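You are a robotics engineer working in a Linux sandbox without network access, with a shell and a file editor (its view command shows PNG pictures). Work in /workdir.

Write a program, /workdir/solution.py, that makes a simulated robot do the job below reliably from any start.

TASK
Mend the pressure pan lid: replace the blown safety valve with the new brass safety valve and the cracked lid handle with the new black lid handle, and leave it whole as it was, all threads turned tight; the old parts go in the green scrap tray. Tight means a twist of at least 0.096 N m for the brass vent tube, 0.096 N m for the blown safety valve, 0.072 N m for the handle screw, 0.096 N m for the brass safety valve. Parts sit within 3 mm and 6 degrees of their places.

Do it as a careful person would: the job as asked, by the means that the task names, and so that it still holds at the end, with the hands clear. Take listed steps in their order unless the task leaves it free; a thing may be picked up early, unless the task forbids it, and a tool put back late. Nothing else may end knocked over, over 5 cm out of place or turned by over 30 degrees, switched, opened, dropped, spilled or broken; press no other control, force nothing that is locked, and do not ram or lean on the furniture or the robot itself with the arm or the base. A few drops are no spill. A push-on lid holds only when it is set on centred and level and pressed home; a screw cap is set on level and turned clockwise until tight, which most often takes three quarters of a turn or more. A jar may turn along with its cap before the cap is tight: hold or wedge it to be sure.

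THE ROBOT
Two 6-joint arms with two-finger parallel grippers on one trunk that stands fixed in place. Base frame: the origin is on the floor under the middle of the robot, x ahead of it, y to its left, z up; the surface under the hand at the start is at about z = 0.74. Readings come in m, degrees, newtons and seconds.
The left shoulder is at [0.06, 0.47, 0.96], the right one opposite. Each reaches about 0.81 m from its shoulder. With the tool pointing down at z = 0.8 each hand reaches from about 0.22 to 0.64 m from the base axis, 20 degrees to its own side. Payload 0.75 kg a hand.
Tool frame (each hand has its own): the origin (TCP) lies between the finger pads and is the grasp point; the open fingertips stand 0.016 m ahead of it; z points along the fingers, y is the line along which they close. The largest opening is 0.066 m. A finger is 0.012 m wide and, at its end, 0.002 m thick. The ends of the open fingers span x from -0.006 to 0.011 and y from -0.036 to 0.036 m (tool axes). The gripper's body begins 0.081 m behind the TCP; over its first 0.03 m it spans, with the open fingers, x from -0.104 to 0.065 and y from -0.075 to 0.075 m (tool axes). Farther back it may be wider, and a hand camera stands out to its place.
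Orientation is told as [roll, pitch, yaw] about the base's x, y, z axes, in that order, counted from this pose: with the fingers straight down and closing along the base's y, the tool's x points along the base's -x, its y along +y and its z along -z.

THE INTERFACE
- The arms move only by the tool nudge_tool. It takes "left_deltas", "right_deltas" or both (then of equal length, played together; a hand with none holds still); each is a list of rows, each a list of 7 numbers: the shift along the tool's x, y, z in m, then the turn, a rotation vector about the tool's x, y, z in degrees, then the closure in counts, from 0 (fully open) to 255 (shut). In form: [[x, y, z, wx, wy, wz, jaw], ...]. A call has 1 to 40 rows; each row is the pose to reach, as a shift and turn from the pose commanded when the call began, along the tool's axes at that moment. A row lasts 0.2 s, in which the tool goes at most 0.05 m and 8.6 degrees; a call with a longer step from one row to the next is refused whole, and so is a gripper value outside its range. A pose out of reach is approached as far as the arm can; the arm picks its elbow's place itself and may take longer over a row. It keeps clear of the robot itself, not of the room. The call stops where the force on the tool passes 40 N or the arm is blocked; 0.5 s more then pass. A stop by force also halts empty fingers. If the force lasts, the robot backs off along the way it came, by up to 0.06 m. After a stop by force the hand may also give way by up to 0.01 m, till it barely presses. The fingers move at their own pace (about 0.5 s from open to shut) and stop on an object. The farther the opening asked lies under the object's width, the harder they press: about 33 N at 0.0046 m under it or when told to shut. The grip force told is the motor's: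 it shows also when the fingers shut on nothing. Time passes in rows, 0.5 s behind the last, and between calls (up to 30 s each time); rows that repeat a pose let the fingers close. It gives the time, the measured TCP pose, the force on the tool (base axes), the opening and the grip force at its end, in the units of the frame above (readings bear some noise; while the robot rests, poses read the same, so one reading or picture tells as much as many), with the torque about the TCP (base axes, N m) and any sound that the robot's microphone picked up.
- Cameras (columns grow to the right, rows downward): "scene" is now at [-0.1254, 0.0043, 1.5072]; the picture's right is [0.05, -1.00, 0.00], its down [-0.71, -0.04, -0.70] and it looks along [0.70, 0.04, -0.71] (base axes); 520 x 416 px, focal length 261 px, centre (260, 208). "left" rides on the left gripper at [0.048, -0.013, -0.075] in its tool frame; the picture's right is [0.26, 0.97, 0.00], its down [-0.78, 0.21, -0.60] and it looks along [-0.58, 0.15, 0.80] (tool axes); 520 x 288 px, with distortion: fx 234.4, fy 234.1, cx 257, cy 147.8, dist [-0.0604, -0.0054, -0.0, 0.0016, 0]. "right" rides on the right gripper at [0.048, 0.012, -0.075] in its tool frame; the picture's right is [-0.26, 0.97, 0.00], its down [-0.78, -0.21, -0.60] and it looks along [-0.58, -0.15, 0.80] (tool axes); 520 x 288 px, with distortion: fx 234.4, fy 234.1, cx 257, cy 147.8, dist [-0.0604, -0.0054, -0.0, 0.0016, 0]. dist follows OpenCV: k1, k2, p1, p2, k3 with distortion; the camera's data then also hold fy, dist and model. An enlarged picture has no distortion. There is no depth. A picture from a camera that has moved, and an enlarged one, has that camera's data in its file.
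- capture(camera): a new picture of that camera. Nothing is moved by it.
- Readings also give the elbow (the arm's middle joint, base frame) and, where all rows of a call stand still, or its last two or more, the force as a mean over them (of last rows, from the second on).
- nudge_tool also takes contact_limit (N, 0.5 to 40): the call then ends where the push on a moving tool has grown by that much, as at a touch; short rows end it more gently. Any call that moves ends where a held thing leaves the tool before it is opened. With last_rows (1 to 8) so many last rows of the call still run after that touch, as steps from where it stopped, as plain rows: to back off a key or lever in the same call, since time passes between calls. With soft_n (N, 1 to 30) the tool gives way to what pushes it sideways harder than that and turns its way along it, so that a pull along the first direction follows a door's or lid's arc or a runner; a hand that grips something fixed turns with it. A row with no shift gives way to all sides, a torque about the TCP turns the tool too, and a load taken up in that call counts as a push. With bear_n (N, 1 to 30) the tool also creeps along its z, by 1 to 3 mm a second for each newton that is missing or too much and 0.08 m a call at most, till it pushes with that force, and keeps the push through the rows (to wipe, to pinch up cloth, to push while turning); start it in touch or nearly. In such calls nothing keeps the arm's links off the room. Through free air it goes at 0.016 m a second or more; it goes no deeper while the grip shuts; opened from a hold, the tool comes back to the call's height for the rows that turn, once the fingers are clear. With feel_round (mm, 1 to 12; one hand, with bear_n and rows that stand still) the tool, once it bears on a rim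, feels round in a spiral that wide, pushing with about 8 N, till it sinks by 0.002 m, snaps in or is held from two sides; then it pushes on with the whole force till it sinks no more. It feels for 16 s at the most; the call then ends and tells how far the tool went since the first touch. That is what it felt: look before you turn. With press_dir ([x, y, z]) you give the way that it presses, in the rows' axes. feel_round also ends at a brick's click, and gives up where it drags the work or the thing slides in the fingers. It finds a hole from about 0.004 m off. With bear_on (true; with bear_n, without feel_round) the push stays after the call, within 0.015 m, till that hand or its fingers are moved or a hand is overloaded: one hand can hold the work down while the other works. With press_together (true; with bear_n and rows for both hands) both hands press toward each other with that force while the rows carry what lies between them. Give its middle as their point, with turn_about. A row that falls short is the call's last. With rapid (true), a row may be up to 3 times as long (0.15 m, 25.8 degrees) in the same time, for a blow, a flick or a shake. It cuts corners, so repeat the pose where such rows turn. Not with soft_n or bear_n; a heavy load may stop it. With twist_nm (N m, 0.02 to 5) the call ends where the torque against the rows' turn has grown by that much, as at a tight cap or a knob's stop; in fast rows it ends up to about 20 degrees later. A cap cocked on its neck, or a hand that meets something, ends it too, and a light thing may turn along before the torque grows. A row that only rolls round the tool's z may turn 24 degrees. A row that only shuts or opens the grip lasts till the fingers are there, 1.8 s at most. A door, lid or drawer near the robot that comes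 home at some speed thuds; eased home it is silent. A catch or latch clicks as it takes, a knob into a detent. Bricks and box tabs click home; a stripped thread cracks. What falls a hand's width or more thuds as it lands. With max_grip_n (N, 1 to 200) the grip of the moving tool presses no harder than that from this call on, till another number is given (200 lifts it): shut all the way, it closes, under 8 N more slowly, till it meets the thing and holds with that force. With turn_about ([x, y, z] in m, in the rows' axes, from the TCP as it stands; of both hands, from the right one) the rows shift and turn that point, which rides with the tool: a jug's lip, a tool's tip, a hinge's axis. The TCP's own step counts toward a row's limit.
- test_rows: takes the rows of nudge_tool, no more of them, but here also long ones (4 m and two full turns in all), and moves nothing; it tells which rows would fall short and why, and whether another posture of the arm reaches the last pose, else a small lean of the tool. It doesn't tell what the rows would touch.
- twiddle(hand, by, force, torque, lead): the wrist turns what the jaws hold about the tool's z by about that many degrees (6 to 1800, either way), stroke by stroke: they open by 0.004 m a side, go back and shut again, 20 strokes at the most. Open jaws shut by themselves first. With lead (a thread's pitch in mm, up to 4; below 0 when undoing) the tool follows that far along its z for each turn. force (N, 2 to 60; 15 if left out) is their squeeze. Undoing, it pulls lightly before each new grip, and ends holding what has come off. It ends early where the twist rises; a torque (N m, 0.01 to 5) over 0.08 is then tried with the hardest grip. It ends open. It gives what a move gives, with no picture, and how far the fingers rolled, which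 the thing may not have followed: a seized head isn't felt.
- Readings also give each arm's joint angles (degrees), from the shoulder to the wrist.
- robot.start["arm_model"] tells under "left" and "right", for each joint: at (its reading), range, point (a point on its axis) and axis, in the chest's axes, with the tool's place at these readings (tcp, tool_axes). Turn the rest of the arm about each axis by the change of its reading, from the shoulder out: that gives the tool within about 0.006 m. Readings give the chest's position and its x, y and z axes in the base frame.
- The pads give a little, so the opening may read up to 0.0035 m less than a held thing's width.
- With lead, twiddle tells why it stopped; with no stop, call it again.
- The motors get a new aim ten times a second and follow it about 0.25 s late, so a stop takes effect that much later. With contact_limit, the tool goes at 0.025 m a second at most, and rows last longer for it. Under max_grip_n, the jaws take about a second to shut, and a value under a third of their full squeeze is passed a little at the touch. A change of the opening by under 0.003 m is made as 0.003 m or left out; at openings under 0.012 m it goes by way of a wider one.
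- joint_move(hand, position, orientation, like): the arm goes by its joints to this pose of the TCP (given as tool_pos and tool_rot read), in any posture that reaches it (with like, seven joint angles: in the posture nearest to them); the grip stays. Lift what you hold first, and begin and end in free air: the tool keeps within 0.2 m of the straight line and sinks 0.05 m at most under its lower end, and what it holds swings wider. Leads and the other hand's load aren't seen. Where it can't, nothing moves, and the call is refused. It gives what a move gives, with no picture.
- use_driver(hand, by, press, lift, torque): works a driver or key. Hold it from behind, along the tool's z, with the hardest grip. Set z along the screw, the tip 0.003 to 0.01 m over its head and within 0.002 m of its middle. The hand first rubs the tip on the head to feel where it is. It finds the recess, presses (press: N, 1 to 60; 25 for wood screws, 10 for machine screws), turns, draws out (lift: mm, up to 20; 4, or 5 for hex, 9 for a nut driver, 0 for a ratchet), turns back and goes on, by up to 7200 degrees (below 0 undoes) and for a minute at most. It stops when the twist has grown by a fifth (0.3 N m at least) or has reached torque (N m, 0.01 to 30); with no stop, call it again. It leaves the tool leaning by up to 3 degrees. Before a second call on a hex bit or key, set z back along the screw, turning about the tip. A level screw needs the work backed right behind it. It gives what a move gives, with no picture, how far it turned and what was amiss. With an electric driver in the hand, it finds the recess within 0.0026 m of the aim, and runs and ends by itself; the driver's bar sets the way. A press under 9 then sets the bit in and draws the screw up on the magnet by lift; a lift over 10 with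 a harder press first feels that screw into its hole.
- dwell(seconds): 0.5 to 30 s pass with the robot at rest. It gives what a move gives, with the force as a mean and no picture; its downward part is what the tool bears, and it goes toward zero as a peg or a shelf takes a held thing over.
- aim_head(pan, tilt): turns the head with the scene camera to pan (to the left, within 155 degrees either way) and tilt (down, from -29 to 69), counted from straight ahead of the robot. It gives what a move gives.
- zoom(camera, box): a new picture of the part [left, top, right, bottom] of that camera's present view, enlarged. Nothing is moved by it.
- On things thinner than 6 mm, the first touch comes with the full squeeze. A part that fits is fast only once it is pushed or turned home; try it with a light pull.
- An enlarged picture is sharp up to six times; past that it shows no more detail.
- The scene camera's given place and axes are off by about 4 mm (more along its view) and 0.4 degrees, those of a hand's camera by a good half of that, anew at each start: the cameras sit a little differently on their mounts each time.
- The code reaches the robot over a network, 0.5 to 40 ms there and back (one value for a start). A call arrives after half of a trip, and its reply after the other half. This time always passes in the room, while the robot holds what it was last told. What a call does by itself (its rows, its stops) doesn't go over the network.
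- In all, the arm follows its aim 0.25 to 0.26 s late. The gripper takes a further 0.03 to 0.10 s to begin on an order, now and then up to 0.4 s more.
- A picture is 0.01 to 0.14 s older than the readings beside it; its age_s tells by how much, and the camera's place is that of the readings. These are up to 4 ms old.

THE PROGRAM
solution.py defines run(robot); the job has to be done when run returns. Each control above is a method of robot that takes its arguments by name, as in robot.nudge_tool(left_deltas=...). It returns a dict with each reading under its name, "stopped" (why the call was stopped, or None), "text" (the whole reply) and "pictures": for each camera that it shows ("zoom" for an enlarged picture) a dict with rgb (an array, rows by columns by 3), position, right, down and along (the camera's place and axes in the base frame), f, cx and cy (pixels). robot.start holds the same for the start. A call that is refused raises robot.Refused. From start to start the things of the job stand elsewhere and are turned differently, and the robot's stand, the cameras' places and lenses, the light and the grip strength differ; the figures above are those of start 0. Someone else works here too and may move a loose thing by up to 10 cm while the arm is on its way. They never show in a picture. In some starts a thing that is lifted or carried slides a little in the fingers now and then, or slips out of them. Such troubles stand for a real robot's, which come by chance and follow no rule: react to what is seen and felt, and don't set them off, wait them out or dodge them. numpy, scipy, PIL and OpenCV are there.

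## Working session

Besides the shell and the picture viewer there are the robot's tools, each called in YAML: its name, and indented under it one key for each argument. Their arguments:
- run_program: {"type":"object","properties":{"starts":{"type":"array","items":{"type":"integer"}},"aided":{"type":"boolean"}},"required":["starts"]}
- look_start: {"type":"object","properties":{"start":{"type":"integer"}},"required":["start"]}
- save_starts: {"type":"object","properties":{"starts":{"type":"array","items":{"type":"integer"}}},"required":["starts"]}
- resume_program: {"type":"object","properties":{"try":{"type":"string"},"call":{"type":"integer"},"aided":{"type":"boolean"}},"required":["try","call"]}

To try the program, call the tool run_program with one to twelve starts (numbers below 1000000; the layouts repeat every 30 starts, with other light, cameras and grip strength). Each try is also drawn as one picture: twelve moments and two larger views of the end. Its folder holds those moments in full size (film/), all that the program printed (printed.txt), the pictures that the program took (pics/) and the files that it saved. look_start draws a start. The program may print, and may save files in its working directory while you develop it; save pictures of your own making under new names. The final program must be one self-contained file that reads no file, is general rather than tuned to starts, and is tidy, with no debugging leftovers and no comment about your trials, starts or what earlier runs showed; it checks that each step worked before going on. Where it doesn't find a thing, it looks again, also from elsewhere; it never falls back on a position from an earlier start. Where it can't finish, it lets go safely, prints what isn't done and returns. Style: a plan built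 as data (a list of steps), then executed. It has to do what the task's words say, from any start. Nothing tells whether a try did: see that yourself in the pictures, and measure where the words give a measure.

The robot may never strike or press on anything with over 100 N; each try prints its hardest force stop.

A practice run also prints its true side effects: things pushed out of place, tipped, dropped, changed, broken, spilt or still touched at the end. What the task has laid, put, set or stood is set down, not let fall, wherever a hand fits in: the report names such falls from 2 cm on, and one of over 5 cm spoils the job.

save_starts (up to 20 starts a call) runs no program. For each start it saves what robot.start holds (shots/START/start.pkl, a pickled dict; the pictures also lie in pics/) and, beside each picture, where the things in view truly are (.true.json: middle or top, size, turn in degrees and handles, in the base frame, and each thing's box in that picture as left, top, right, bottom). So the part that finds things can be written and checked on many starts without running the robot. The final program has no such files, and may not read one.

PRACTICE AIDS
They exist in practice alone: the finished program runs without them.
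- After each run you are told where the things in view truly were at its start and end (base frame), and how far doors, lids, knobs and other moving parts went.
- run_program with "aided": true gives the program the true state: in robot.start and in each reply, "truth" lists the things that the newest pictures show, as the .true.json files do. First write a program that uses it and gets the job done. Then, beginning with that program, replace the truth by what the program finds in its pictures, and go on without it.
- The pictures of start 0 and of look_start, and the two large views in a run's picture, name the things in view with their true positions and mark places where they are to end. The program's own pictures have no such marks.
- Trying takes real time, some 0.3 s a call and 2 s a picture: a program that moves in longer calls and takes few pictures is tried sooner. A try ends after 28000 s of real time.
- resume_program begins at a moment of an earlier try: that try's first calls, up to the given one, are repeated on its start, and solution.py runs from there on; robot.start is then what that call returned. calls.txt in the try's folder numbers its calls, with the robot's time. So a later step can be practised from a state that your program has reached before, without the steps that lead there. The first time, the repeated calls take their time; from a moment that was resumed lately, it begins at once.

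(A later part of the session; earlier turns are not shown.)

```bash
cd /workdir; cat src/50_things.py; cat tools/rp.py; cat /tmp/w/n1.py /tmp/w/n3.py /tmp/w/n4.py
```

```text
# ---------------------------------------------------------------- what is known of the things

Grip = namedtuple("Grip", "tool width cost")
Thread = namedtuple("Thread", "pitch length period width opening leeway press twist")
Post = namedtuple("Post", "seat tool half rest")


def grips(pinches, pads):
    """All ways to hold a thing, each as the tool's pose in the thing's frame. A pinch is a point, the line
    to close along, the width there and a cost; a pad is where that point lies on the fingers, and a cost."""
    for point, line, width, cost in pinches:
        for y in (unit(line), -unit(line)):
            for angle in np.arange(0, 360, 7.5):
                x = turn(y * angle) @ unit(np.cross(y, UP + (1e-6, 0, 0)))
                rot = np.array([x, y, np.cross(x, y)]).T
                for across, deep, extra in pads:
                    tool = pose(np.array(point) * MM - rot @ (TIP + (across * MM, 0, -deep * MM)), rot)
                    yield Grip(tool, width * MM, cost + extra)


def round_about(point, angles, width, cost=0.0):
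    return [(point, turn((0, 0, angle))[:, 0], width, cost) for angle in angles]


class Kind:
    """One sort of thing: where to look at it (`focus`, in pictures so high), the point that goes first into
    its seat (`foot`), how to hold it, which of its sides can lie down, and at what `slants` to the first of these
    it may be let go as well."""

    def __init__(self, model, focus, spans, foot=(0, 0, 0), pinches=(), pads=(), downs=(), thread=None, slants=()):
        self.model, self.spans, self.thread = model, spans, thread
        self.focus, self.foot = np.array(focus) * MM, np.array(foot) * MM
        self.grips = list(grips(pinches, pads))
        self.spins = range(0, 360, thread.period or 30) if thread else [0]
        corners = np.vstack([part.points for part in model])
        self.size = np.ptp(corners, axis=0).max()
        self.points = samples(model, self.size / 16)
        self.body = np.vstack([part.middle + 0.6 * (samples([part], self.size / 5) - part.middle)
                               for part in model if part.blocks])
        faces, self.middle = ConvexHull(corners).equations[:, :3], (corners.min(0) + corners.max(0)) / 2

        def lying(tilt):
            return shift(*-carry(tilt, self.middle)[:2], -carry(tilt, corners)[:, 2].min()) @ tilt

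        self.rests = [lying(pose(rot=align(faces[(faces @ unit(down)).argmax()], -UP))) for down in downs]
        self.slants = [lying(pose(rot=turn(slant)) @ self.rests[0]) for slant in slants]
        self.leans = [lying(pose(rot=turn((0, tilt, 0))) @ spin(angle)) for tilt in (0, 22, 45, 65, 90, 115, 135, 158)
                      for angle in range(0, thread.period or 1, 30)] if thread else self.rests

    def settled(self, place):
        """How a part that is let go on the table comes to lie: it rocks onto the nearest side that can lie down."""
        ups = np.array([(rest @ spin(angle))[2, :3] for rest in self.rests for angle in self.spins]) @ place[:3, :3].T
        pivot = carry(place, self.points[(self.points @ place[2, :3]).argmin()])
        rocked = pose(pivot, align(ups[ups[:, 2].argmax()], UP)) @ pose(-pivot) @ place
        return shift(0, 0, TABLE - carry(rocked, self.points)[:, 2].min()) @ rocked

    def turned(self, postures):
        """Postures in all the headings, some degrees apart, in which they look different."""
        def period(posture):
            return self.thread.period or 1 if self.thread and abs(posture[2, 2]) > 0.99 else 360
        step = 15 if self.size < 0.1 else 5
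        return [spin(heading) @ posture for posture in postures for heading in range(0, period(posture), step)]


X, Y = np.eye(3)[:2]
SCREWS = Kind(SCREW, (0, 0, -4), (0.10, 0.036), (0, 0, -18),
              round_about((0, 0, 1.5), range(0, 180, 30), 9.0) + round_about((0, 0, -13), range(0, 180, 30), 5.0, 12.0)
              + [((0, 0, -7), UP, 22, 14.0)],
              [(2.8, 4, 0), (5, 3.5, 0.8), (2.8, 2.2, 0.8), (5, 2, 1.4)], [(1, 0, -0.1), UP],
              Thread(0.8 * MM, 4.8 * MM, None, 9 * MM, 0.013, 1.2 * MM, 6, 0.13), [45 * Y])
VALVES = Kind(VALVE, (0, 0, 3), (0.10, 0.04), (0, 0, -7),
              round_about((0, 0, 5.5), (30, 90, 150), 17.9) + round_about((0, 0, 5.5), (0, 60, 120), 20.7, 2.0)
              + [((0, 0, 2.5), UP, 19, 12.0)],
              [(2, 6, 0), (4, 4, 0.4), (5, 2.5, 1.0)], [-UP, (0.866, 0.5, 0), UP],
              Thread(1.3 * MM, 4.0 * MM, 60, 18 * MM, 0.028, 1.6 * MM, 14, 0.2), [110 * X])
GUARDS = Kind(GUARD, (105, 0, 54), (0.11, 0.055), (98, 0, 50),
              [((122, 0, 63), Y, 33.6, 0), ((100, 0, 51), Y, 26, 3), ((88, 0, 51), UP, 2, 3), ((122, 0, 64), X, 2, 3)],
              [(2.5, 6, 0), (4, 3, 1)], [-UP, X, Y, -Y, (-0.41, 0, 0.91)])
HANDLES = Kind(HANDLE, (112, 0, 48), (0.2, 0.075), (98, 0, 36),
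               [((x, 0, z), line, width, cost) for x, z, cost in ((112, 44, 0), (140, 41, 0.3), (175, 41, 0.5))
                for line, width in ((Y, 30), (UP, 16))] + [((240.5, 0, 8), X, 15.3, 3)],
               [(3, 5.5, 0), (4, 3, 1)], [(-0.2, 0, -1), Y, -Y, UP], slants=[-14 * X, 14 * X])
LIDS = Kind(LID, (85, 0, 45), (0.2, 0.06), pinches=[((95, 0, 40), Y, 30, 0)], pads=[(3, 10, 0), (3, 3, 1)])
TRAYS = Kind(TRAY, (-50, 0, 19), (0.2, 0.06))
SCRAPS = Kind(SCRAP, (0, 0, 15), (0.3,))
DRIVERS = Kind(DRIVER, (-50, 0, 15), (0.2,))


STEEL = (-0.5, 0.5), (-0.1, 0.3), (28, 256)
BRASS = (0.4, 1.6), (0.15, 0.7), (25, 256)
SOOTY = (-0.3, 0.6), (-0.1, 0.35), (0, 80)
BLACK = (-0.6, 0.35), (-0.1, 0.3), (0, 80)
FADED = (-0.2, 0.5), (-0.1, 0.25), (25, 140)


def work_pose(x, z, lean=0.0):
    return shift(x * MM, 0, z * MM) @ pose(rot=turn((0, -lean, 0)) @ DOWNWARD) @ shift(0, 0, -TIP[2])


INNER = Post(shift(86 * MM, 0, 52 * MM), work_pose(87.2, 52.4), 19, 0)
OUTER = Post(shift(110 * MM, 0, 52 * MM), work_pose(110.2, 53.6, 8), 19, 4)
VENT = Post(shift(46 * MM, 0, 36.4 * MM), work_pose(47, 39.3), 30, 0)


class Thing:
    """A thing and its `seat` on its `holder`: a tray, the lid, an arm or, without one, the table."""

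    def __init__(self, name, kind, tint=None, holder=None, seat=None, post=None, seen=True):
        self.name, self.kind, self.tint, self.holder, self.seat, self.post = name, kind, tint, holder, seat, post
        self.seen, self.lost, self.tries = seen, False, 0
        self.viewer, self.stray, self.face, self.hints, self.misses = None, None, None, [], []
        self.wound = self.full if post and holder else 0.0

    @property
    def full(self):
        """The degrees that take a screw or valve from the start of its thread to its seat; `wound` counts them."""
        return 360 * self.kind.thread.length / self.kind.thread.pitch

    @property
    def rise(self):
        return self.seat[2, 3] - self.post.seat[2, 3]

    @property
    def place(self):
        return self.seat if self.holder is None else self.holder.place @ self.seat

    @property
    def focus(self):
        return carry(self.place, self.kind.focus)

    def put(self, holder, place):
        self.holder, self.seat = holder, place if holder is None else inv(holder.place) @ place


class Spot:
    """Where a thing is to go: any of some seats on a holder, `depth` deep in a hole, which may lead through
    some loose `plates`. A hole wants an upright hand."""

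    def __init__(self, holder, seats, depth=0.0, plates=()):
        self.holder, self.seats, self.depth, self.plates = holder, seats, depth, plates
        self.fuss = 3.2 if depth else 1.0

    def place(self, seat):
        return seat if self.holder is None else self.holder.place @ seat


class Lost(Trouble):
    """A thing is not where it was thought to be."""

    def __init__(self, thing):
        super().__init__(f"the {thing.name} is not where it was")
        thing.lost, thing.hints = True, [(thing.holder, thing.seat)]
"""Offline replay. from rp import *; R=Run('024_start5'); R.show(n)"""
import glob,sys,pickle,time,os
os.makedirs('/tmp/rp',exist_ok=True); _cwd=os.getcwd(); os.chdir('/tmp/rp')
for f in sorted(glob.glob('/workdir/src/*.py'))+['/workdir/exp/dev.py','/workdir/tools/draw.py']: exec(compile(open(f).read(),f,'exec'))
os.chdir(_cwd)
print=builtins.print
QUIET=[False]
def P(*a):
    if not QUIET[0]: builtins.print(*a)
class FakeRobot:
    class Refused(Exception): pass
    def __init__(s,start): s.start=start
    def test_rows(s,**k): return {"text":"ok"}
class Run:
    def __init__(s,name):
        s.D=pickle.load(open(f'/workdir/runs/{name}/calls.pkl','rb')); s.pics=pickle.load(open(f'/workdir/runs/{name}/pics.pkl','rb'))
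        s.job=Job(FakeRobot(with_pictures(s.D['begin']))); s.looks=s.D['looks']
    def call(s,n): return s.D['calls'][n-1-s.D['base']]
    def picture(s,n):
        p=s.pics[n]; return dict(p,rgb=cv2.imdecode(np.frombuffer(p['rgb'],np.uint8),1))
    def look(s,n,f=None,k=0): return [l for l in s.looks if l['n']==n and f in(None,l['f'])][k]
    def at(s,l,after=False):
        restore(s.job,l['after' if after and 'after' in l else 'state'],True); arm=getattr(s.job,l['arm'])
        return arm,[View(s.picture(i),arm.place@arm.mount) for i,_ in l['views']]
    def drawn(s,n,sc=1.5,raw=False,which=None):
        l=[l for l in s.looks if l['n']==n][-1]; arm,views=s.at(l,True); out=[]
        for v in (views if which is None else [views[which]]):
            bodies=[(t.kind.model,t.place) for t in s.job.known()]
            out.append(cv2.resize(v.rgb[...,::-1],None,fx=sc,fy=sc,interpolation=cv2.INTER_CUBIC) if raw else overlay(v,bodies+[(fingers(arm.opening),arm.place)],[arm.in_view()],sc))
        return out
def save(name,ims,cols=2):
    h=max(i.shape[0] for i in ims); w=max(i.shape[1] for i in ims); rows=-(-len(ims)//cols); out=np.zeros((rows*h,cols*w,3),np.uint8)
    for k,i in enumerate(ims): out[k//cols*h:k//cols*h+i.shape[0],k%cols*w:k%cols*w+i.shape[1]]=i
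    cv2.imwrite(f'/workdir/view/{name}.png',out)
import sys; sys.path.insert(0,'/workdir/tools')
from rp import *
R=Run(sys.argv[1]); key=sys.argv[2]; job=R.job; restore(job,R.D['states'][key],True)
t=job.things[sys.argv[3]]; arm=job.left
print('place',t.place[:3,3]*1e3,'up',t.place[:3,2].round(2),'low',(carry(t.place,t.kind.points)[:,2].min()-TABLE)*1e3,'holder',ref(t.holder))
spot=Spot(job.lid,[shift(0,0,t.kind.thread.length)@t.post.seat@spin(h) for h in range(0,360,30)],3*MM) if t.post else Spot(job.lid,[np.eye(4)])
stops=job.stopovers(t,{arm},spot); memo={}
for s in stops:
    c=job.choose(arm,t,t.place,s,memo); p=s.place(s.seats[0]); o=job.choose(arm,t,p,spot,memo)
    print(ref(s.holder),(p[:3,3]*1e3).round(),'up',p[:3,2].round(2),'first %.1f'%c.cost,'onward %.1f'%o.cost)
import sys; sys.path.insert(0,'/workdir/tools')
from rp import *
R=Run(sys.argv[1]); key=sys.argv[2]; job=R.job; restore(job,R.D['states'][key],True)
t=job.things[sys.argv[3]]; arm=job.left; QUIET[0]=True
spot=Spot(job.lid,[shift(0,0,t.kind.thread.length)@t.post.seat@spin(h) for h in range(0,360,30)],3*MM) if t.post else Spot(job.lid,[np.eye(4)])
for k in range(5):
    t0=time.time(); leg=job.next_leg(t,arm,spot); c=leg.choice
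    T=t.place@c.grip.tool; U=leg.spot.place(c.seat)@c.grip.tool
    print('leg',leg.arm.side,ref(leg.spot.holder),'total %.1f this %.1f'%(leg.cost,c.cost),'leans',lean(T),lean(U),'width',c.grip.width,'at',(leg.spot.place(c.seat)[:3,3]*1e3).round(),'tilt',round(angle_between(leg.spot.place(c.seat)[:3,2],UP)),'cpu %.1f'%(time.time()-t0))
    if leg.spot is spot: break
    p=leg.spot.place(c.seat); t.put(leg.spot.holder,p if leg.spot.holder else t.kind.settled(p))
import sys; sys.path.insert(0,'/workdir/tools')
from rp import *
R=Run('039_start65'); job=R.job; restore(job,R.D['states']['t1166'],True); QUIET[0]=True
t=job.things['guard']; arm=job.left
print('guard on tray',t.seat[:3,3]*1e3,yaw_of(t.seat),'wall',carry(t.seat,(0.122,0,0.06))*1e3)
d=job.things['screwdriver']; print('driver',d.seat[:3,3]*1e3,yaw_of(d.seat))
for o in job.known(t):
    if o.holder not in job.arms: print(o.name,'%.1f'%(clearance([p.moved(o.place) for p in o.kind.model if p.blocks],carry(t.place,t.kind.points),0.1)*1e3))
rows=[]
for g in t.kind.grips:
    T=t.place@g.tool; l=leaning(T[2,:3])
    if l<20:
        pts=carry(T,hand_points(g.width+6*MM))
        cs={o.name:clearance([p.moved(o.place) for p in o.kind.model if p.blocks],pts,0.02,SWAY)*1e3 for o in job.known() if o.holder not in job.arms}
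        k=min(cs,key=cs.get); rows.append((-round(cs[k],1),k,round(float(l+g.cost),1),g.width,(carry(g.tool,TIP)*1e3).round(1),round(arm.strain(T),1)))
for r in sorted(rows,key=lambda r:r[0])[:14]: print(r)
```

```bash
cd /workdir; for s in 67 73 62; do echo "=== $s"; grep -n '>>>' runs/040_start$s/log.txt | cut -c1-220 | head -14; done; cat exp/dev.py | head -150
```

```text
=== 67
1:#0 >>> inject [('blown valve', 1, 0.4)]
408:#485 >>> Setback in 'lay the guard in the repair tray': the left arm stopped: stopped in row 3 (left hand): the held thing left the tool; the commanded pose is now the measured one
610:#759 >>> Setback in 'lay the guard in the repair tray': the guard is not where it was
715:#905 >>> Setback in 'lay the guard in the repair tray': no hand finds a way to take the guard there
723:#912 >>> Setback in 'lay the guard in the repair tray': no hand finds a way to take the guard there
731:#920 >>> Setback in 'lay the guard in the repair tray': no hand finds a way to take the guard there
739:#927 >>> Setback in 'lay the guard in the repair tray': no hand finds a way to take the guard there
744:#933 >>> left: ['lay the guard in the repair tray'] real 5069
=== 73
1:#0 >>> inject [('guard', 1, 0.45)]
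420:#494 >>> Setback in 'lay the guard in the repair tray': the left arm stopped: stopped in row 3 (left hand): the held thing left the tool; the commanded pose is now the measured one
693:#867 >>> Setback in 'lay the guard in the repair tray': the guard is nowhere to be seen
954:#1212 >>> Setback in 'lay the guard in the repair tray': the guard is nowhere to be seen
1219:#1566 >>> Setback in 'lay the guard in the repair tray': the guard is nowhere to be seen
1310:#1672 >>> Setback in 'lay the guard in the repair tray': the guard is not where it was
2179:#2618 >>> Setback in 'put the guard on': no hand finds a way to take the guard there
2720:#3156 >>> Setback in 'put the guard on': no hand finds a way to take the guard there
3309:#3742 >>> Setback in 'put the guard on': no hand finds a way to take the guard there
3898:#4328 >>> Setback in 'put the guard on': no hand finds a way to take the guard there
4735:#5162 >>> Setback in 'put the guard on': no hand finds a way to take the guard there
5572:#5996 >>> Setback in 'put the guard on': no hand finds a way to take the guard there
5577:#6001 >>> left: ['put the guard on'] real 9190
=== 62
1:#0 >>> inject [('outer screw', 2, 0.55)]
495:#609 >>> Setback in 'lay the cracked handle in the scrap tray': the right arm stopped: stopped in row 1 (right hand): the held thing left the tool; the commanded pose is now the measured one
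682:#822 >>> Setback in 'lay the cracked handle in the scrap tray': the cracked handle is nowhere to be seen
860:#1031 >>> Setback in 'lay the cracked handle in the scrap tray': the cracked handle is nowhere to be seen
1036:#1232 >>> Setback in 'lay the cracked handle in the scrap tray': the cracked handle is nowhere to be seen
1210:#1434 >>> Setback in 'lay the cracked handle in the scrap tray': the cracked handle is nowhere to be seen
1386:#1637 >>> Setback in 'lay the cracked handle in the scrap tray': the cracked handle is nowhere to be seen
1388:#1638 >>> left: ['lay the cracked handle in the scrap tray'] real 7089

# ======== dev only
import pickle,time as _time,traceback,base64,builtins
np.set_printoptions(precision=1,suppress=True,linewidth=200)
CALLS=[]; PICS={}; LOOKS=[]; STATES={}; TRUTH={}; BASE=[0]; JOB=[None]; T0=_time.time(); LOG=open('log.txt','w')
def N(): return BASE[0]+len(CALLS)
def P(*a): builtins.print('#%d'%N(),*a,file=LOG); LOG.flush()
def print(*a): builtins.print(*a); P('>>>',*a)
def tw(a,b,about=(0,0,0)): return twist_of(inv(a)@b,np.array(about,float))*[1e3,1e3,1e3,1,1,1]
def note(truth):
    for t in truth or []:
        if 'centre' in t and not(t['name']=='pressure pan lid' and t['centre'][2]>0.84):
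            TRUTH.setdefault(t['name'],{})
    for name in {t['name'] for t in truth or [] if 'centre' in t}:
        TRUTH[name]=(N(),[t for t in truth if t['name']==name and 'centre' in t])
TRUE_NAME={'lid':'pressure pan lid','repair tray':'repair tray','scrap tray':'green scrap tray','cracked handle':'cracked lid handle','guard':'steel hand guard','inner screw':'handle screw','outer screw':'handle screw','blown valve':'blown safety valve','new valve':'brass safety valve','new handle':'black lid handle','screwdriver':'cross screwdriver'}
def true_of(thing):
    n,ts=TRUTH.get(TRUE_NAME[thing.name]) or (0,[])
    if not ts or N()-n>4: return ''
    pts=carry(thing.place,np.vstack([p.points for p in thing.kind.model])); mid=(pts.min(0)+pts.max(0))/2
    t=min(ts,key=lambda t:np.linalg.norm(np.array(t['centre'])-mid))
    return 'TRUE %s y%d t%d'%(' '.join('%d'%round(x*1e3) for x in t['centre']),t['yaw'],t['tilt'])
_call=Link.call
def _spy(s,control,**k):
    try: r=_call(s,control,**k)
    except s.robot.Refused as e: P('REFUSED',control,e); raise
    CALLS.append(dict(control=control,args=k,reply={a:v for a,v in r.items() if a not in('pictures','text')}))
    note(r.get('truth'))
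    if r.get('stopped'): P('STOPPED',r['stopped'])
    extra=[l for l in r.get('text','').split('\n') if any(w in l for w in('sound','heard','microph'))]
    if extra: P('SOUND',extra)
    for c,p in r.get('pictures',{}).items():
        if control in('capture','zoom'):
            p['id']=N(); PICS[N()]=dict(p,rgb=cv2.imencode('.jpg',np.asarray(p['rgb']),[cv2.IMWRITE_JPEG_QUALITY,96,cv2.IMWRITE_JPEG_SAMPLING_FACTOR,cv2.IMWRITE_JPEG_SAMPLING_FACTOR_444])[1].tobytes(),cam=k['camera'])
    return r
Link.call=_spy
_vi=View.__init__
def _v(s,picture,camera=None): _vi(s,picture,camera); s.id=picture.get('id')
View.__init__=_v
def ref(x): return None if x is None else getattr(x,'side',None) or x.name
ARMF=('offsets','doubt','learnt_at','mount','jaw','aim','touching','calibrated','shunned')
def state(job):
    return pickle.dumps(dict(call=N(),now={k:v for k,v in job.link.now.items() if k not in('pictures','text','truth','arm_model')},
        arms=[{n:getattr(a,n) for n in ARMF} for a in job.arms],
        things={n:{k:(ref(v) if k in('holder','viewer') else [(ref(h),x) for h,x in v] if k=='hints' else v) for k,v in t.__dict__.items() if k not in('kind','post')} for n,t in job.things.items()},
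        job={k:v for k,v in job.__dict__.items() if isinstance(v,(np.ndarray,float,int,str,tuple)) and k not in('arms','bases')}))
def restore(job,blob,now=False):
    S=pickle.loads(blob); by=lambda n: None if n is None else job.things.get(n) or getattr(job,n)
    if now: job.link.now=S['now']
    for a,d in zip(job.arms,S['arms']): a.__dict__.update(d); a.read()
    for n,d in S['things'].items(): job.things[n].__dict__.update({k:(by(v) if k in('holder','viewer') else [(by(h),x) for h,x in v] if k=='hints' else v) for k,v in d.items()})
    job.__dict__.update(S['job']); return S
def begin_of(robot):
    st={k:v for k,v in robot.start.items() if k not in('pictures','text')}
    st['pictures']={c:dict(p,rgb=np.zeros_like(np.asarray(p['rgb']))[...,:1].astype(bool).astype(np.uint8)) for c,p in robot.start['pictures'].items()}
    for p in st['pictures'].values(): p['shape']=p.pop('rgb').shape[:2]
    return st
def with_pictures(st):
    return dict(st,pictures={c:dict(p,rgb=np.zeros((*p['shape'],3),np.uint8)) for c,p in st['pictures'].items()})
BEGIN={}
def dump():
    pickle.dump(dict(calls=CALLS,base=BASE[0],looks=LOOKS,states=STATES,begin=BEGIN),open('calls.pkl','wb')); pickle.dump(PICS,open('pics.pkl','wb'))
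LAST=[None]
_fa=find_any
def find_any(*a):
    out=_fa(*a); LAST[0]=(out[0].score,out[0].count,out[1]); return out
_sight=Bench.sight
def _s(s,arm,views,base,point,without=None):
    LOOKS.append(dict(n=N(),f='sight',state=state(s),arm=arm.side,views=[(v.id,v.camera) for v in views],thing=base.name,point=point,without=ref(without)))
    old=inv(arm.place)@base.place; about=carry(inv(base.place),point); t=_time.time()
    ok=_sight(s,arm,views,base,point,without); LOOKS[-1].update(after=state(s),score=LAST[0][0])
    P('  sight',arm.side[0],base.name,'%.2f n%d w%d'%LAST[0],tw(old,inv(arm.place)@base.place,about),'offs',arm.offsets,'at %d %d y%.1f'%(*(base.place[:2,3]*1e3).round(),yaw_of(base.place)),true_of(base),'%.1fs'%(_time.time()-t)); return ok
Bench.sight=_s
_refit=Bench.refit
def _r(s,arm,views,thing,slacks):
    LOOKS.append(dict(n=N(),f='refit',state=state(s),arm=arm.side,views=[(v.id,v.camera) for v in views],thing=thing.name,slacks=slacks))
    old=thing.place; ok=_refit(s,arm,views,thing,slacks); LOOKS[-1].update(after=state(s),score=LAST[0][0])
    fr=arm.place if thing.holder is arm else thing.holder.place if thing.holder else np.eye(4)
    P('  refit',arm.side[0],thing.name,'%.2f n%d w%d'%LAST[0],'moved',twist_of(inv(fr)@thing.place@inv(old)@fr,carry(inv(fr)@old,thing.kind.focus))*[1e3,1e3,1e3,1,1,1],'on',ref(thing.holder),thing.seat[:3,3]*1e3,'y%d t%d'%(yaw_of(thing.seat),angle_between(thing.place[:3,2],UP)),true_of(thing)); return ok
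Bench.refit=_r
def logged(cls,name,fmt):
    f=getattr(cls,name)
    def g(s,*a,**k):
        n=N(); out=f(s,*a,**k); P(*fmt(s,out,N()-n,*a,**k)); return out
    setattr(cls,name,g)
logged(Arm,'settle',lambda s,o,n,goal,point=TIP,**k:('    settle',n,s.miss(goal,point)*[1e3,1e3,1e3,1,1,1]))
logged(Arm,'line_up',lambda s,o,n,goal,point=TIP,**k:('    line_up',n,s.miss(goal,point)*[1e3,1e3,1e3,1,1,1]))
logged(Arm,'plumb',lambda s,o,n,level,point=TIP:('    plumb off %.1f'%((s.height(point)-level)*1e3),'F',s.force))
logged(Arm,'sink',lambda s,o,n,level,point=TIP,*a,**k:('    sink',n,'left %.1f'%(o*1e3),'xyz',carry(s.place,point)*1e3,'F',s.force))
logged(Arm,'grip',lambda s,o,n,opening:('    grip',s.side[0],opening,'%.1f'%(o*1e3),s.link.now[s.side+'_grip_force']))
logged(Arm,'bear',lambda s,o,n,newtons=0:('    bear',newtons,'xyz',carry(s.place,TIP)*1e3,'F',s.force))
logged(Arm,'roll',lambda s,o,n,degrees,pace=23.5,**k:('    roll %.1f'%degrees,k,'q %.1f'%s.joints[5],'T %.3f'%s.torque,'op %.1f'%(s.opening*1e3)))
logged(Arm,'strokes',lambda s,o,n,starts,end:('    strokes',len(starts),'%.0f'%starts[0],end,'xyz',carry(s.place,TIP)*1e3,'F',s.force,'op %.1f T %.2f'%(s.opening*1e3,s.torque),'real',round(_time.time()-T0)))
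logged(Arm,'calibrate',lambda s,o,n:('calibrated',s.side,s.mount[:3,3]*1e3))
logged(Bench,'travel',lambda s,o,n,arm,goal,opening=None:('   travel',arm.side[0],n,'to',carry(goal,TIP)*1e3,'miss',arm.miss(goal,TIP)*[1e3,1e3,1e3,1,1,1]))
logged(Job,'wrench',lambda s,o,n,part,sign,needed:('  WRENCHED',part.name,sign,'calls',n,'wound %d'%part.wound,true_of(part)))
_tb=sameness
def sameness(a,b):
    o=_tb(a,b); P('  sameness %.2f'%o); return o
logged(Job,'trim',lambda s,o,n,arm,thing:('  trimmed',n,tw(s.lid.place,thing.place,thing.kind.foot)))
logged(Job,'set_down',lambda s,o,n,arm,thing:('  SET DOWN',thing.name,n,ref(thing.holder),thing.lost))
logged(Job,'straighten',lambda s,o,n,arm,thing:('  STRAIGHTENED',thing.name,n,'%.1f'%(s.misfit(thing)*1e3)))
logged(Job,'mount',lambda s,o,n,thing:('  mounted',thing.name,n,'%.1f'%(s.misfit(thing)*1e3)))
Arm.torque=property(lambda s:float(-s.reading("torque")@s.told[:3,2]))
FINDS=[]; _find=find
def find(*a,**k):
    o=_find(*a,**k); FINDS.append(o); del FINDS[:-4]; return o
logged(Job,'lid_follows',lambda s,o,n,arm,start,h:('  follows',o,'up',(carry(arm.place,TIP)-start)*1e3,['%.2f %s'%(f.score,((carry(f.place@inv(s.lid.place),start)-start)*1e3).round()) for f in FINDS[-2:]],true_of(s.lid),'F',arm.force))
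logged(Job,'askew',lambda s,o,n,plate:('  askew',plate.name,o,tw(np.eye(4),plate.seat,plate.kind.middle),true_of(plate),true_of(s.lid)))
logged(Job,'engage',lambda s,o,n,part,sign:('  engage',n,'rise %.1f wound %d'%(part.rise*1e3,part.wound),'tip',carry(inv(s.lid.place)@s.left.place,TIP)*1e3-part.seat[:3,3]*[1e3,1e3,0]))
FITS=[]; _fit=fit
def fit(*a,**k):
    o=_fit(*a,**k); FITS.append(o.score); return o
def lean(T): return round(angle_between(T[:3,2],-UP))
_seize=Hands.seize
def _sz(s,arm,thing,c):
    T=thing.place@c.grip.tool; P(' TAKE',arm.side,thing.name,'cost %.1f'%c.cost,'lean',lean(T),'open',round(c.opening*1e3),'tip',carry(c.grip.tool,TIP)*1e3,'q',arm.posture(T).round()); _seize(s,arm,thing,c)
Hands.seize=_sz
_put=Hands.put
def _pt(s,arm,thing,spot,c):
    T=spot.place(c.seat)@inv(thing.seat); P(' PUT',arm.side,thing.name,ref(spot.holder),c.seat[:3,3]*1e3,round(yaw_of(c.seat)),'cost %.1f'%c.cost,'lean',lean(T),'open',round(c.opening*1e3),'q',arm.posture(T).round()); _put(s,arm,thing,spot,c)
Hands.put=_pt
class Halt(BaseException): pass
STOP_AT=[None]; MAX_SETBACKS=[99]; DEADLINE=[1e9]
def guarded(f):
    def g(job):
        try: f(job)
        except (Trouble,job.link.robot.Refused): dump(); raise
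        except Exception as e: STATES['t%d'%N()]=state(job); P('BUG',traceback.format_exc()); raise Trouble('BUG '+repr(e))
    return g
Job.recover=guarded(Job.recover)
def traced(i,step):
    def skill(job,*a):
        if i==STOP_AT[0] or _time.time()-T0>DEADLINE[0]: raise Halt()
        STATES.setdefault(i,state(job)); P('STEP',i,step.text,'t',job.link.now['t'],'real',round(_time.time()-T0))
        try: step.skill(job,*a)
        except Trouble:
            STATES['t%d'%N()]=state(job); MAX_SETBACKS[0]-=1; dump()
            if MAX_SETBACKS[0]<0: P(traceback.format_exc(limit=-3)); raise Halt()
            raise
        except (Halt,job.link.robot.Refused): raise
        except Exception as e:
            STATES['t%d'%N()]=state(job); MAX_SETBACKS[0]-=2; P('BUG',traceback.format_exc()); raise Trouble('BUG '+repr(e))
    return step._replace(skill=skill)
SAVED=None; FIRST=[0]
def run(robot):
    if SAVED: 
        robot.start.update({k:v for k,v in with_pictures(SAVED['begin']).items() if k in('arm_model','chest position','chest axes','pictures')})
    BEGIN.update(SAVED['begin'] if SAVED else begin_of(robot)); note(robot.start.get('truth'))
    job=JOB[0]=Job(robot)
```

```bash
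cd /workdir; cat src/40_arm.py
```

```text
# ---------------------------------------------------------------- the arms

JOINTS = [0, 1, 3, 4, 5, 6]
LEAD_UP = np.array([0.10, 0.52, 0.32, 0.10, 0.12, 0.10])
LEAD_DOWN = np.array([0.10, 0.98, 0.30, 0.10, 0.12, 0.10])
MOST_LEAD = np.array([1.0, 2.5, 1.5, 0.6, 0.6, 0.6])
LEAD_AT_REST = (LEAD_UP - LEAD_DOWN) / 2
SOFTNESS = np.array([0.1, 0.22, 0.18, 0.0, 0.0, 0.0])
OFFSET_DOUBT = np.array([1.0, 1.0, 1.0, 2.0, 2.0, 2.0])
STICK = np.array([0.08, 0.12, 0.12, 0.10, 0.10, 0.10])
JOINT_CHOICES = [[j for j in range(6) if k >> j & 1] for k in range(1, 64)]
SHUT = 255.0
WRIST = np.array([0.0, 0.0, -0.2])


def jaw_for(opening):
    return float(np.interp(opening / MM, [0.0, 11.8, 14.0, 26.9, 45.1, 66.1], [SHUT, 210, 200, 150, 80, 0]))


class Trouble(Exception):
    """A step did not work."""


class Link:
    """Calls the robot and keeps its newest readings."""

    def __init__(self, robot):
        self.robot, self.now, self.arms = robot, robot.start, []

    def call(self, control, **arguments):
        reply = getattr(self.robot, control)(**arguments)
        if "left_tool_pos" in reply:
            self.now = reply
            for arm in self.arms:
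                arm.read()
        return reply

    def picture(self, camera):
        return self.call("capture", camera=camera)["pictures"][camera]

    def enlarged(self, camera, lens, point, span):
        """A picture that is about `span` high at a point. `lens` is the camera's whole view."""
        times = min(lens.height / (span * lens.scale(point)), 6.0)
        if times < 1.1:
            return self.picture(camera)
        half = np.array([lens.width, lens.height]) / times / 2
        middle = np.clip(lens.project(point), half, (lens.width, lens.height) - half)
        corners = [float(x) for x in (*(middle - half), *(middle + half))]
        return self.call("zoom", camera=camera, box=corners)["pictures"]["zoom"]


class Chain:
    """The kinematics of one arm, angles in degrees."""

    def __init__(self, model, chest):
        self.zero = np.array(model["at"])[JOINTS]
        self.limits = np.array(model["range"])[JOINTS]
        self.points = carry(chest, np.array(model["point"])[JOINTS])
        self.axes = unit(np.array(model["axis"])[JOINTS]) @ chest[:3, :3].T
        u, _, v = np.linalg.svd(np.array(model["tool_axes"]).T)
        self.end = chest @ pose(model["tcp"], u @ v)

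    def walk(self, joints):
        """The tool's pose, and a point on each joint's axis with its direction."""
        motion, points, axes = np.eye(4), [], []
        for point, axis, angle in zip(self.points, self.axes, joints - self.zero):
            points.append(carry(motion, point)), axes.append(motion[:3, :3] @ axis)
            rot = turn(axis * angle)
            motion = motion @ pose(point - rot @ point, rot)
        return motion @ self.end, np.array(points), np.array(axes)

    def forward(self, joints):
        return self.walk(joints)[0]

    def slopes(self, joints, point):
        """How a point that rides with the tool shifts (m) and turns (degrees) for a degree of each joint."""
        _, points, axes = self.walk(joints)
        return np.vstack([np.radians(np.cross(axes, point - points)).T, axes.T])

    def solve(self, goal, joints):
        """The joint angles nearest to the given ones that reach a pose, or None."""
        joints, weights = np.array(joints, float), np.array([300.0] * 3 + [1.0] * 3)
        for _ in range(25):
            here = self.forward(joints)
            miss = twist_of(goal @ inv(here), here[:3, 3]) * weights
            if np.abs(miss).max() < 2e-3:
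                return joints
            slopes = self.slopes(joints, here[:3, 3]) * weights[:, None]
            step = np.linalg.solve(slopes.T @ slopes + 1e-4 * np.eye(6), slopes.T @ miss)
            joints += step * min(1.0, 20 / max(np.abs(step).max(), 1e-9))
        return None


def between(a, b, share):
    return pose(a[:3, 3] + share * (b[:3, 3] - a[:3, 3]),
                turn(share * turn_of(b[:3, :3] @ a[:3, :3].T)) @ a[:3, :3])


def gap(a, b):
    """How far two poses lie apart, in m and in degrees."""
    return np.linalg.norm(a[:3, 3] - b[:3, 3]), np.linalg.norm(turn_of(a[:3, :3].T @ b[:3, :3]))


class Arm:
    """One arm with its hand and camera.

    The joints truly stand a few degrees off their readings; `offsets` is learnt from every look at a
    thing that lies level. They also stick, so `aim`, their command, is kept ahead of them."""

    def __init__(self, link, side):
        self.link, self.side = link, side
        start = link.robot.start
        chest = pose(start["chest position"], np.array(start["chest axes"], float).T)
        self.chain = Chain(start["arm_model"][side], chest)
        self.offsets, self.doubt = np.zeros(6), np.diag(OFFSET_DOUBT ** 2)
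        self.learnt_at = None
        self.jaw, self.touching, self.calibrated, self.shunned = 0.0, False, False, []
        self.read()
        self.lens = View(start["pictures"][side])
        self.mount = inv(self.told) @ self.lens.camera
        self.aim = self.joints + self.felt_lead()
        link.arms.append(self)

    def reading(self, name):
        return np.array(self.link.now[f"{self.side}_{name}"], float)

    def read(self):
        rot = Rotation.from_euler("xyz", self.reading("tool_rot"), degrees=True).as_matrix() @ DOWNWARD
        self.told = pose(self.reading("tool_pos"), rot)
        angles = self.reading("joint angles")[JOINTS]
        solved = self.chain.solve(self.told, angles)
        self.joints = angles if solved is None else solved
        self.opening = float(self.reading("opening"))
        self.force = self.reading("mean force" if f"{self.side}_mean force" in self.link.now else "wrist_force")

    def felt_lead(self):
        """How far the commands lead the joints, by the force reading. Friction shows in it only by half."""
        wrist = self.chain.walk(self.joints)[1][4]
        torques = -np.degrees(self.force @ self.chain.slopes(self.joints, wrist)[:3])
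        return SOFTNESS * torques * (1 if self.touching else 2)

    @property
    def place(self):
        return self.chain.forward(self.joints + self.offsets)

    def distance(self, points):
        """How far points lie from the shoulder, seen from above."""
        return np.linalg.norm((points - self.chain.points[0])[..., :2], axis=-1)

    def joints_for(self, goal, near):
        joints = self.chain.solve(goal, near + self.offsets)
        return None if joints is None else joints - self.offsets

    def posture(self, goal):
        """The joint angles that reach a pose with the elbow up and the wrist bent down, or None."""
        links, joints = self.chain, self.chain.zero.copy()
        if self.distance(carry(goal, WRIST)) > 0.59:
            return None
        bearings = [np.degrees(np.arctan2(*(a[:3, 3] - links.points[0])[1::-1])) for a in (links.end, goal)]
        joints[0] += (bearings[1] - bearings[0]) * np.sign(links.axes[0][2])
        here, _, axes = links.walk(joints)
        rest = goal[:3, :3] @ (align(here[:3, 2], goal[:3, 2]) @ here[:3, :3]).T
        joints[5] += turn_of(rest) @ goal[:3, 2] * np.sign(axes[5] @ here[:3, 2])
        joints = self.joints_for(goal, joints)
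        if joints is None:
            return None
        joints[5] = wrap(joints[5])
        inside = (joints > links.limits[:, 0] + 4) & (joints < links.limits[:, 1] - 4)
        natural = joints[0] < 70 and joints[2] > 25 and joints[4] > 8 and abs(joints[3]) < 110
        return joints if inside.all() and natural else None

    def meets_body(self, joints):
        """Asks the robot whether its own body would keep the hand from a pose, or leave it little room."""
        way = [shift(0.02, 0, 0.05) @ self.chain.forward(self.aim + share * (joints - self.aim))
               for share in (0.33, 0.67, 1)]
        rows = self.rows(way + [shift(-7 * MM) @ self.chain.forward(joints)], [self.jaw] * 4)
        return "4 (" in self.link.call("test_rows", **rows)["text"]

    def strain(self, goal):
        """How awkward a pose is for the arm: 0 where it is easy, infinite out of reach or at the robot's own
        body. Poses like those in which something went wrong count as awkward."""
        joints, body = self.posture(goal), carry(goal, (0, 0, -0.07))
        if joints is None or body[0] < 0.28 and body[2] < 0.9 and (body[0] < 0.22 or self.meets_body(joints)):
            return np.inf
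        mishaps = sum(distance < 0.03 and angle < 14 for distance, angle in (gap(goal, tool) for tool in self.shunned))
        over = np.array([3 * (joints[0] - 64), 72 - joints[2], joints[2] - 140, 35 - joints[4], joints[4] - 110,
                         abs(joints[3]) - 55, abs(joints[5]) - 145])
        return float(((np.maximum(over, 0) / 12) ** 2).sum() + (joints[5] / 250) ** 2 + 2.5 * mishaps)

    # ------------------------------------------------------------ moving

    def set_jaw(self, opening):
        if opening is not None:
            self.jaw = jaw_for(opening)

    def rows(self, poses, jaws):
        """The argument of a call that leads the tool through poses, as the robot reads them."""
        steps = inv(self.chain.forward(self.aim)) @ np.array(poses)
        return {f"{self.side}_deltas": [[float(x) for x in (*step[:3, 3], *turn_of(step[:3, :3]), jaw)]
                                        for step, jaw in zip(steps, jaws)]}

    def play(self, aims, jaws=None, **options):
        """One call through the given joint commands. Gives why it was stopped, or None."""
        rows = self.rows([self.chain.forward(aim) for aim in aims], jaws or [self.jaw] * len(aims))
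        stopped = self.link.call("nudge_tool", **rows, **options)["stopped"]
        lead = self.felt_lead()
        if not stopped:
            asked = aims[-1] - self.joints
            in_air = np.where(SOFTNESS > 0, (asked + lead) / 2, np.clip(asked, -LEAD_UP, LEAD_UP))
            lead = asked if self.touching else in_air
        self.aim = self.joints + np.clip(lead, -MOST_LEAD, MOST_LEAD)
        return stopped

    def run(self, aims, jaws=None):
        stopped = self.play(aims, jaws)
        if stopped:
            raise Trouble(f"the {self.side} arm stopped: {stopped}")

    def route(self, goals, pace, turn_pace):
        """Joint commands along straight lines through the goals, each joint led by what it sticks."""
        aims, here, joints, lead = [], self.place, self.joints, self.aim - self.joints
        for goal in goals:
            length, angle = gap(here, goal)
            rows = int(max(1, np.ceil(length / pace), np.ceil(angle / turn_pace)))
            for row in range(1, rows + 1):
                reached = self.joints_for(between(here, goal, row / rows), joints)
                if reached is None:
                    raise Trouble(f"a place is out of the {self.side} arm's reach")
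                way = reached - joints
                lead = lead + np.minimum(np.abs(way) * rows / 0.1, 1) * (np.where(way > 0, LEAD_UP, -LEAD_DOWN) - lead)
                aims.append(reached + lead)
                joints = reached
            here = goal
        return aims

    def move(self, *goals, opening=None, pace=0.025, turn_pace=6.0):
        self.set_jaw(opening)
        self.touching = False
        aims = self.route(goals, pace, turn_pace)
        for part in np.array_split(np.array(aims), int(np.ceil(len(aims) / 24))):
            self.run(list(part))

    def push(self, newtons):
        """What the joint commands must lead by to press straight down."""
        return -newtons * SOFTNESS * np.degrees(self.chain.slopes(self.joints, self.told[:3, 3])[2])

    def bear(self, newtons=0.0):
        """Take the strain off the joints, so that they don't creep on, and leave a push straight down."""
        self.touching = newtons > 0
        self.play([self.joints + LEAD_AT_REST + self.push(newtons)] * 3)

    def step(self, chosen, by, rows=1):
        """Turn only the chosen joints."""
        aim, way = self.joints + LEAD_AT_REST, np.zeros(6)
        aim[chosen] = self.joints[chosen] + np.where(by > 0, LEAD_UP[chosen], -LEAD_DOWN[chosen])
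        way[chosen] = by
        rows = max(rows, int(np.ceil(np.abs(by).sum() / 3)))
        if rows > 30:
            raise Trouble(f"the {self.side} hand is far from where it should be")
        self.run([aim + way * min(row / rows, 1) for row in range(rows + 2)])

    def slopes(self, point):
        return self.chain.slopes(self.joints + self.offsets, carry(self.place, point))

    def miss(self, goal, point):
        """The shift and turn, in the base frame, that would take a point of the tool to its goal."""
        return twist_of(goal @ inv(self.place), carry(self.place, point))

    def settle(self, goal, point=TIP, within=1.2 * MM):
        """Small steps, each by the joints that suit it best, till the tool is near its goal."""
        self.touching = False
        weights = np.array([1 / within] * 3 + [1.5] * 3)
        for _ in range(4):
            want, slopes = self.miss(goal, point) * weights, self.slopes(point) * weights[:, None]
            if np.abs(want).max() < 1:
                break
            options = []
            for chosen in JOINT_CHOICES:
                part = slopes[:, chosen]
                step = np.linalg.lstsq(part, want, rcond=None)[0]
                options.append((((part @ step - want) ** 2).sum() + ((part * STICK[chosen]) ** 2).sum(), chosen, step))
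            _, chosen, step = min(options, key=lambda option: option[0])
            self.step(chosen, 0.9 * step)
        if np.linalg.norm(self.miss(goal, point)[:3]) > 0.01:
            raise Trouble(f"the {self.side} hand does not get to its place")

    def line_up(self, goal, point=TIP, sinking=False, within=0.35 * MM):
        """Turn the wrist, which hardly sticks, till a point of the tool is right over its goal, or till
        `sink` would take it there."""
        self.touching = False
        weights = np.array([1 / within, 1 / within, 2.5])
        for _ in range(7):
            miss, slopes = self.miss(goal, point), self.slopes(point)
            way = slopes[:, 1] / slopes[2, 1] if sinking else np.eye(6)[2]
            miss = (miss - way * miss[2])[[0, 1, 5]] * weights
            slopes = (slopes - np.outer(way, slopes[2]))[[0, 1, 5], 3:] * weights[:, None]
            if np.abs(miss).max() < 1:
                break
            by = np.linalg.solve(slopes.T @ slopes + 0.3 * np.eye(3), slopes.T @ miss)
            useful = np.abs(by) * np.linalg.norm(slopes, axis=0) > 0.4
            if useful.any():
                self.step(np.arange(3, 6)[useful], by[useful])

    def height(self, point=TIP):
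        return carry(self.place, point)[2]

    def nudge(self, goal, point=TIP):
        """Take a point a short way to a goal above or below it, by the shoulder and the wrist alone."""
        way = goal - carry(self.place, point)
        self.touching = False
        by = np.linalg.lstsq(self.slopes(point)[:3, [1, 3, 4]], way, rcond=0.05)[0]
        self.step([1, 3, 4], by, rows=1 + int(abs(way[2]) / (3 * MM)))

    def plumb(self, level, point=TIP):
        """Take a point straight up or down to a height."""
        self.nudge(np.r_[carry(self.place, point)[:2], level], point)

    def sink(self, level, point=TIP, spare=0.0, again=True):
        """Lower a point to a height by the shoulder alone, pressing lightly on what stops it. Gives how
        far above that height it stays."""
        for extra in (0.0, spare) if again else (0.0,):
            way = level - self.height(point)
            if way < -0.3 * MM:
                self.touching = True
                self.step([1], np.array([(way - extra) / self.slopes(point)[2, 1]]), rows=1 + int(-way / (2.5 * MM)))
        return self.height(point) - level

    def grip(self, opening):
        """Move only the fingers. Gives the opening reached."""
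        self.set_jaw(opening)
        self.play([self.aim] * 2)
        return self.opening

    def rolled(self, degrees):
        """The present command with the hand rolled clockwise, as seen from above."""
        _, _, axes = self.chain.walk(self.joints)
        return self.aim + np.r_[np.zeros(5), degrees * np.sign(axes[5] @ self.told[:3, 2])]

    def roll_rows(self, start, end, jaw, pace=23.5):
        steps = max(1, int(np.ceil(abs(end - start) / pace)))
        return [(self.rolled(start + (end - start) * (k + 1) / steps), jaw) for k in range(steps)]

    def strokes(self, starts, end):
        """For each start: roll there with open fingers, grip and roll to `end`, in degrees from the present roll.
        Ends holding. Gives why it was stopped, or None."""
        rows, angle = [], 0.0
        for start in starts:
            for leg in ((angle, angle, self.jaw), (angle, start, self.jaw),
                        (start, start, SHUT), (start, end, SHUT), (end, end, SHUT)):
                rows += self.roll_rows(*leg)
            angle = end
        return self.play(*zip(*rows))

    def roll(self, degrees, pace=23.5, **options):
        """Roll clockwise and stay. Gives why the roll was stopped, or None."""
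        aims = [aim for aim, _ in self.roll_rows(0.0, degrees, self.jaw, pace)]
        return self.play(aims + aims[-1:], **options)

    # ------------------------------------------------------------ seeing

    def views(self, point, *spans):
        """Pictures that are about so high at a point."""
        self.lens.camera = self.place @ self.mount
        return [View(self.link.enlarged(self.side, self.lens, point, span), self.lens.camera) for span in spans]

    def in_view(self):
        """The hand, as something that hides other things."""
        return hand(self.opening), self.place, 0.5 * MM

    def sight(self, views, model, place, about, strays, others, riders):
        """Fit a thing that lies level, and improve the joint offsets by it. Each of `strays` is a guess at
        how far (m, degrees) it may lie from `place`; the later ones serve where the first fits poorly."""
        doubt = np.zeros((10, 10))
        doubt[:6, :6] = self.doubt
        if self.learnt_at is not None:
            travel = np.abs(self.joints - self.learnt_at)
            doubt[:6, :6] += np.diag(0.02 ** 2 + (0.004 * travel) ** 2 + (0.002 * travel[:5].sum()) ** 2)
        slopes = np.zeros((6, 10))
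        slopes[:, :6] = -self.chain.slopes(self.joints + self.offsets, carry(place, about))
        slopes[:3, 6:9], slopes[5, 9] = np.eye(3), 1.0
        slopes = np.kron(np.eye(2), place[:3, :3].T) @ slopes
        priors = [doubt + np.diag([0.0] * 6 + [far, far, 0.4 * MM, turned]) ** 2 for far, turned in strays]
        spreads = [slopes @ prior @ slopes.T + doubts(0.2 * MM, 0.1) for prior in priors]
        seen, which = find_any(views, model, place, spreads, about, others, riders)
        if seen.score < FAIR:
            return seen
        gain = priors[which] @ slopes.T @ np.linalg.inv(spreads[which])
        change = gain @ twist_of(inv(place) @ seen.place, about)
        self.doubt = (priors[which] - gain @ (spreads[which] - seen.doubt) @ gain.T)[:6, :6]
        before = self.place
        self.offsets, self.learnt_at = self.offsets + change[:6], self.joints
        for view in views:
            view.camera = self.place @ self.mount
        found = self.place @ inv(before) @ seen.place
        level = spin(yaw_of(found))
        return seen._replace(place=pose(carry(found, about) - carry(level, about)) @ level)

    def calibrate(self):
        """Find how the camera sits on its mount, from how it sees the fingers."""
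        about, groups = np.array([0.003, 0, 0.016]), []
        for opening in (0.014, 0.05):
            self.grip(opening)
            tips = [about] if opening < 0.02 else [about + (0, side * self.opening / 2, 0) for side in (-1, 1)]
            views = [self.views(carry(self.place, tip - (0, 0, 0.006)), 0.034)[0] for tip in tips]
            for view in views:
                view.camera, view.model = self.mount, fingers(self.opening)
            groups += views
        tries = [fit(groups, None, place, doubts(3 * MM, 0.25), self.mount[:3, 3], expected=np.eye(4), start=3 * MM)
                 for _, place in seek(groups[0], groups[0].model, [np.eye(4)], 7 * MM, about, grain=0.3 * MM)]
        best = fit(groups, None, max(tries, key=score_of).place, doubts(15 * MM, 0.25), self.mount[:3, 3],
                   expected=np.eye(4), start=0.6 * MM)
        if best.score < FAIR:
            raise Trouble(f"the {self.side} camera does not show the fingers clearly")
        self.mount, self.calibrated = inv(best.place) @ self.mount, True
```

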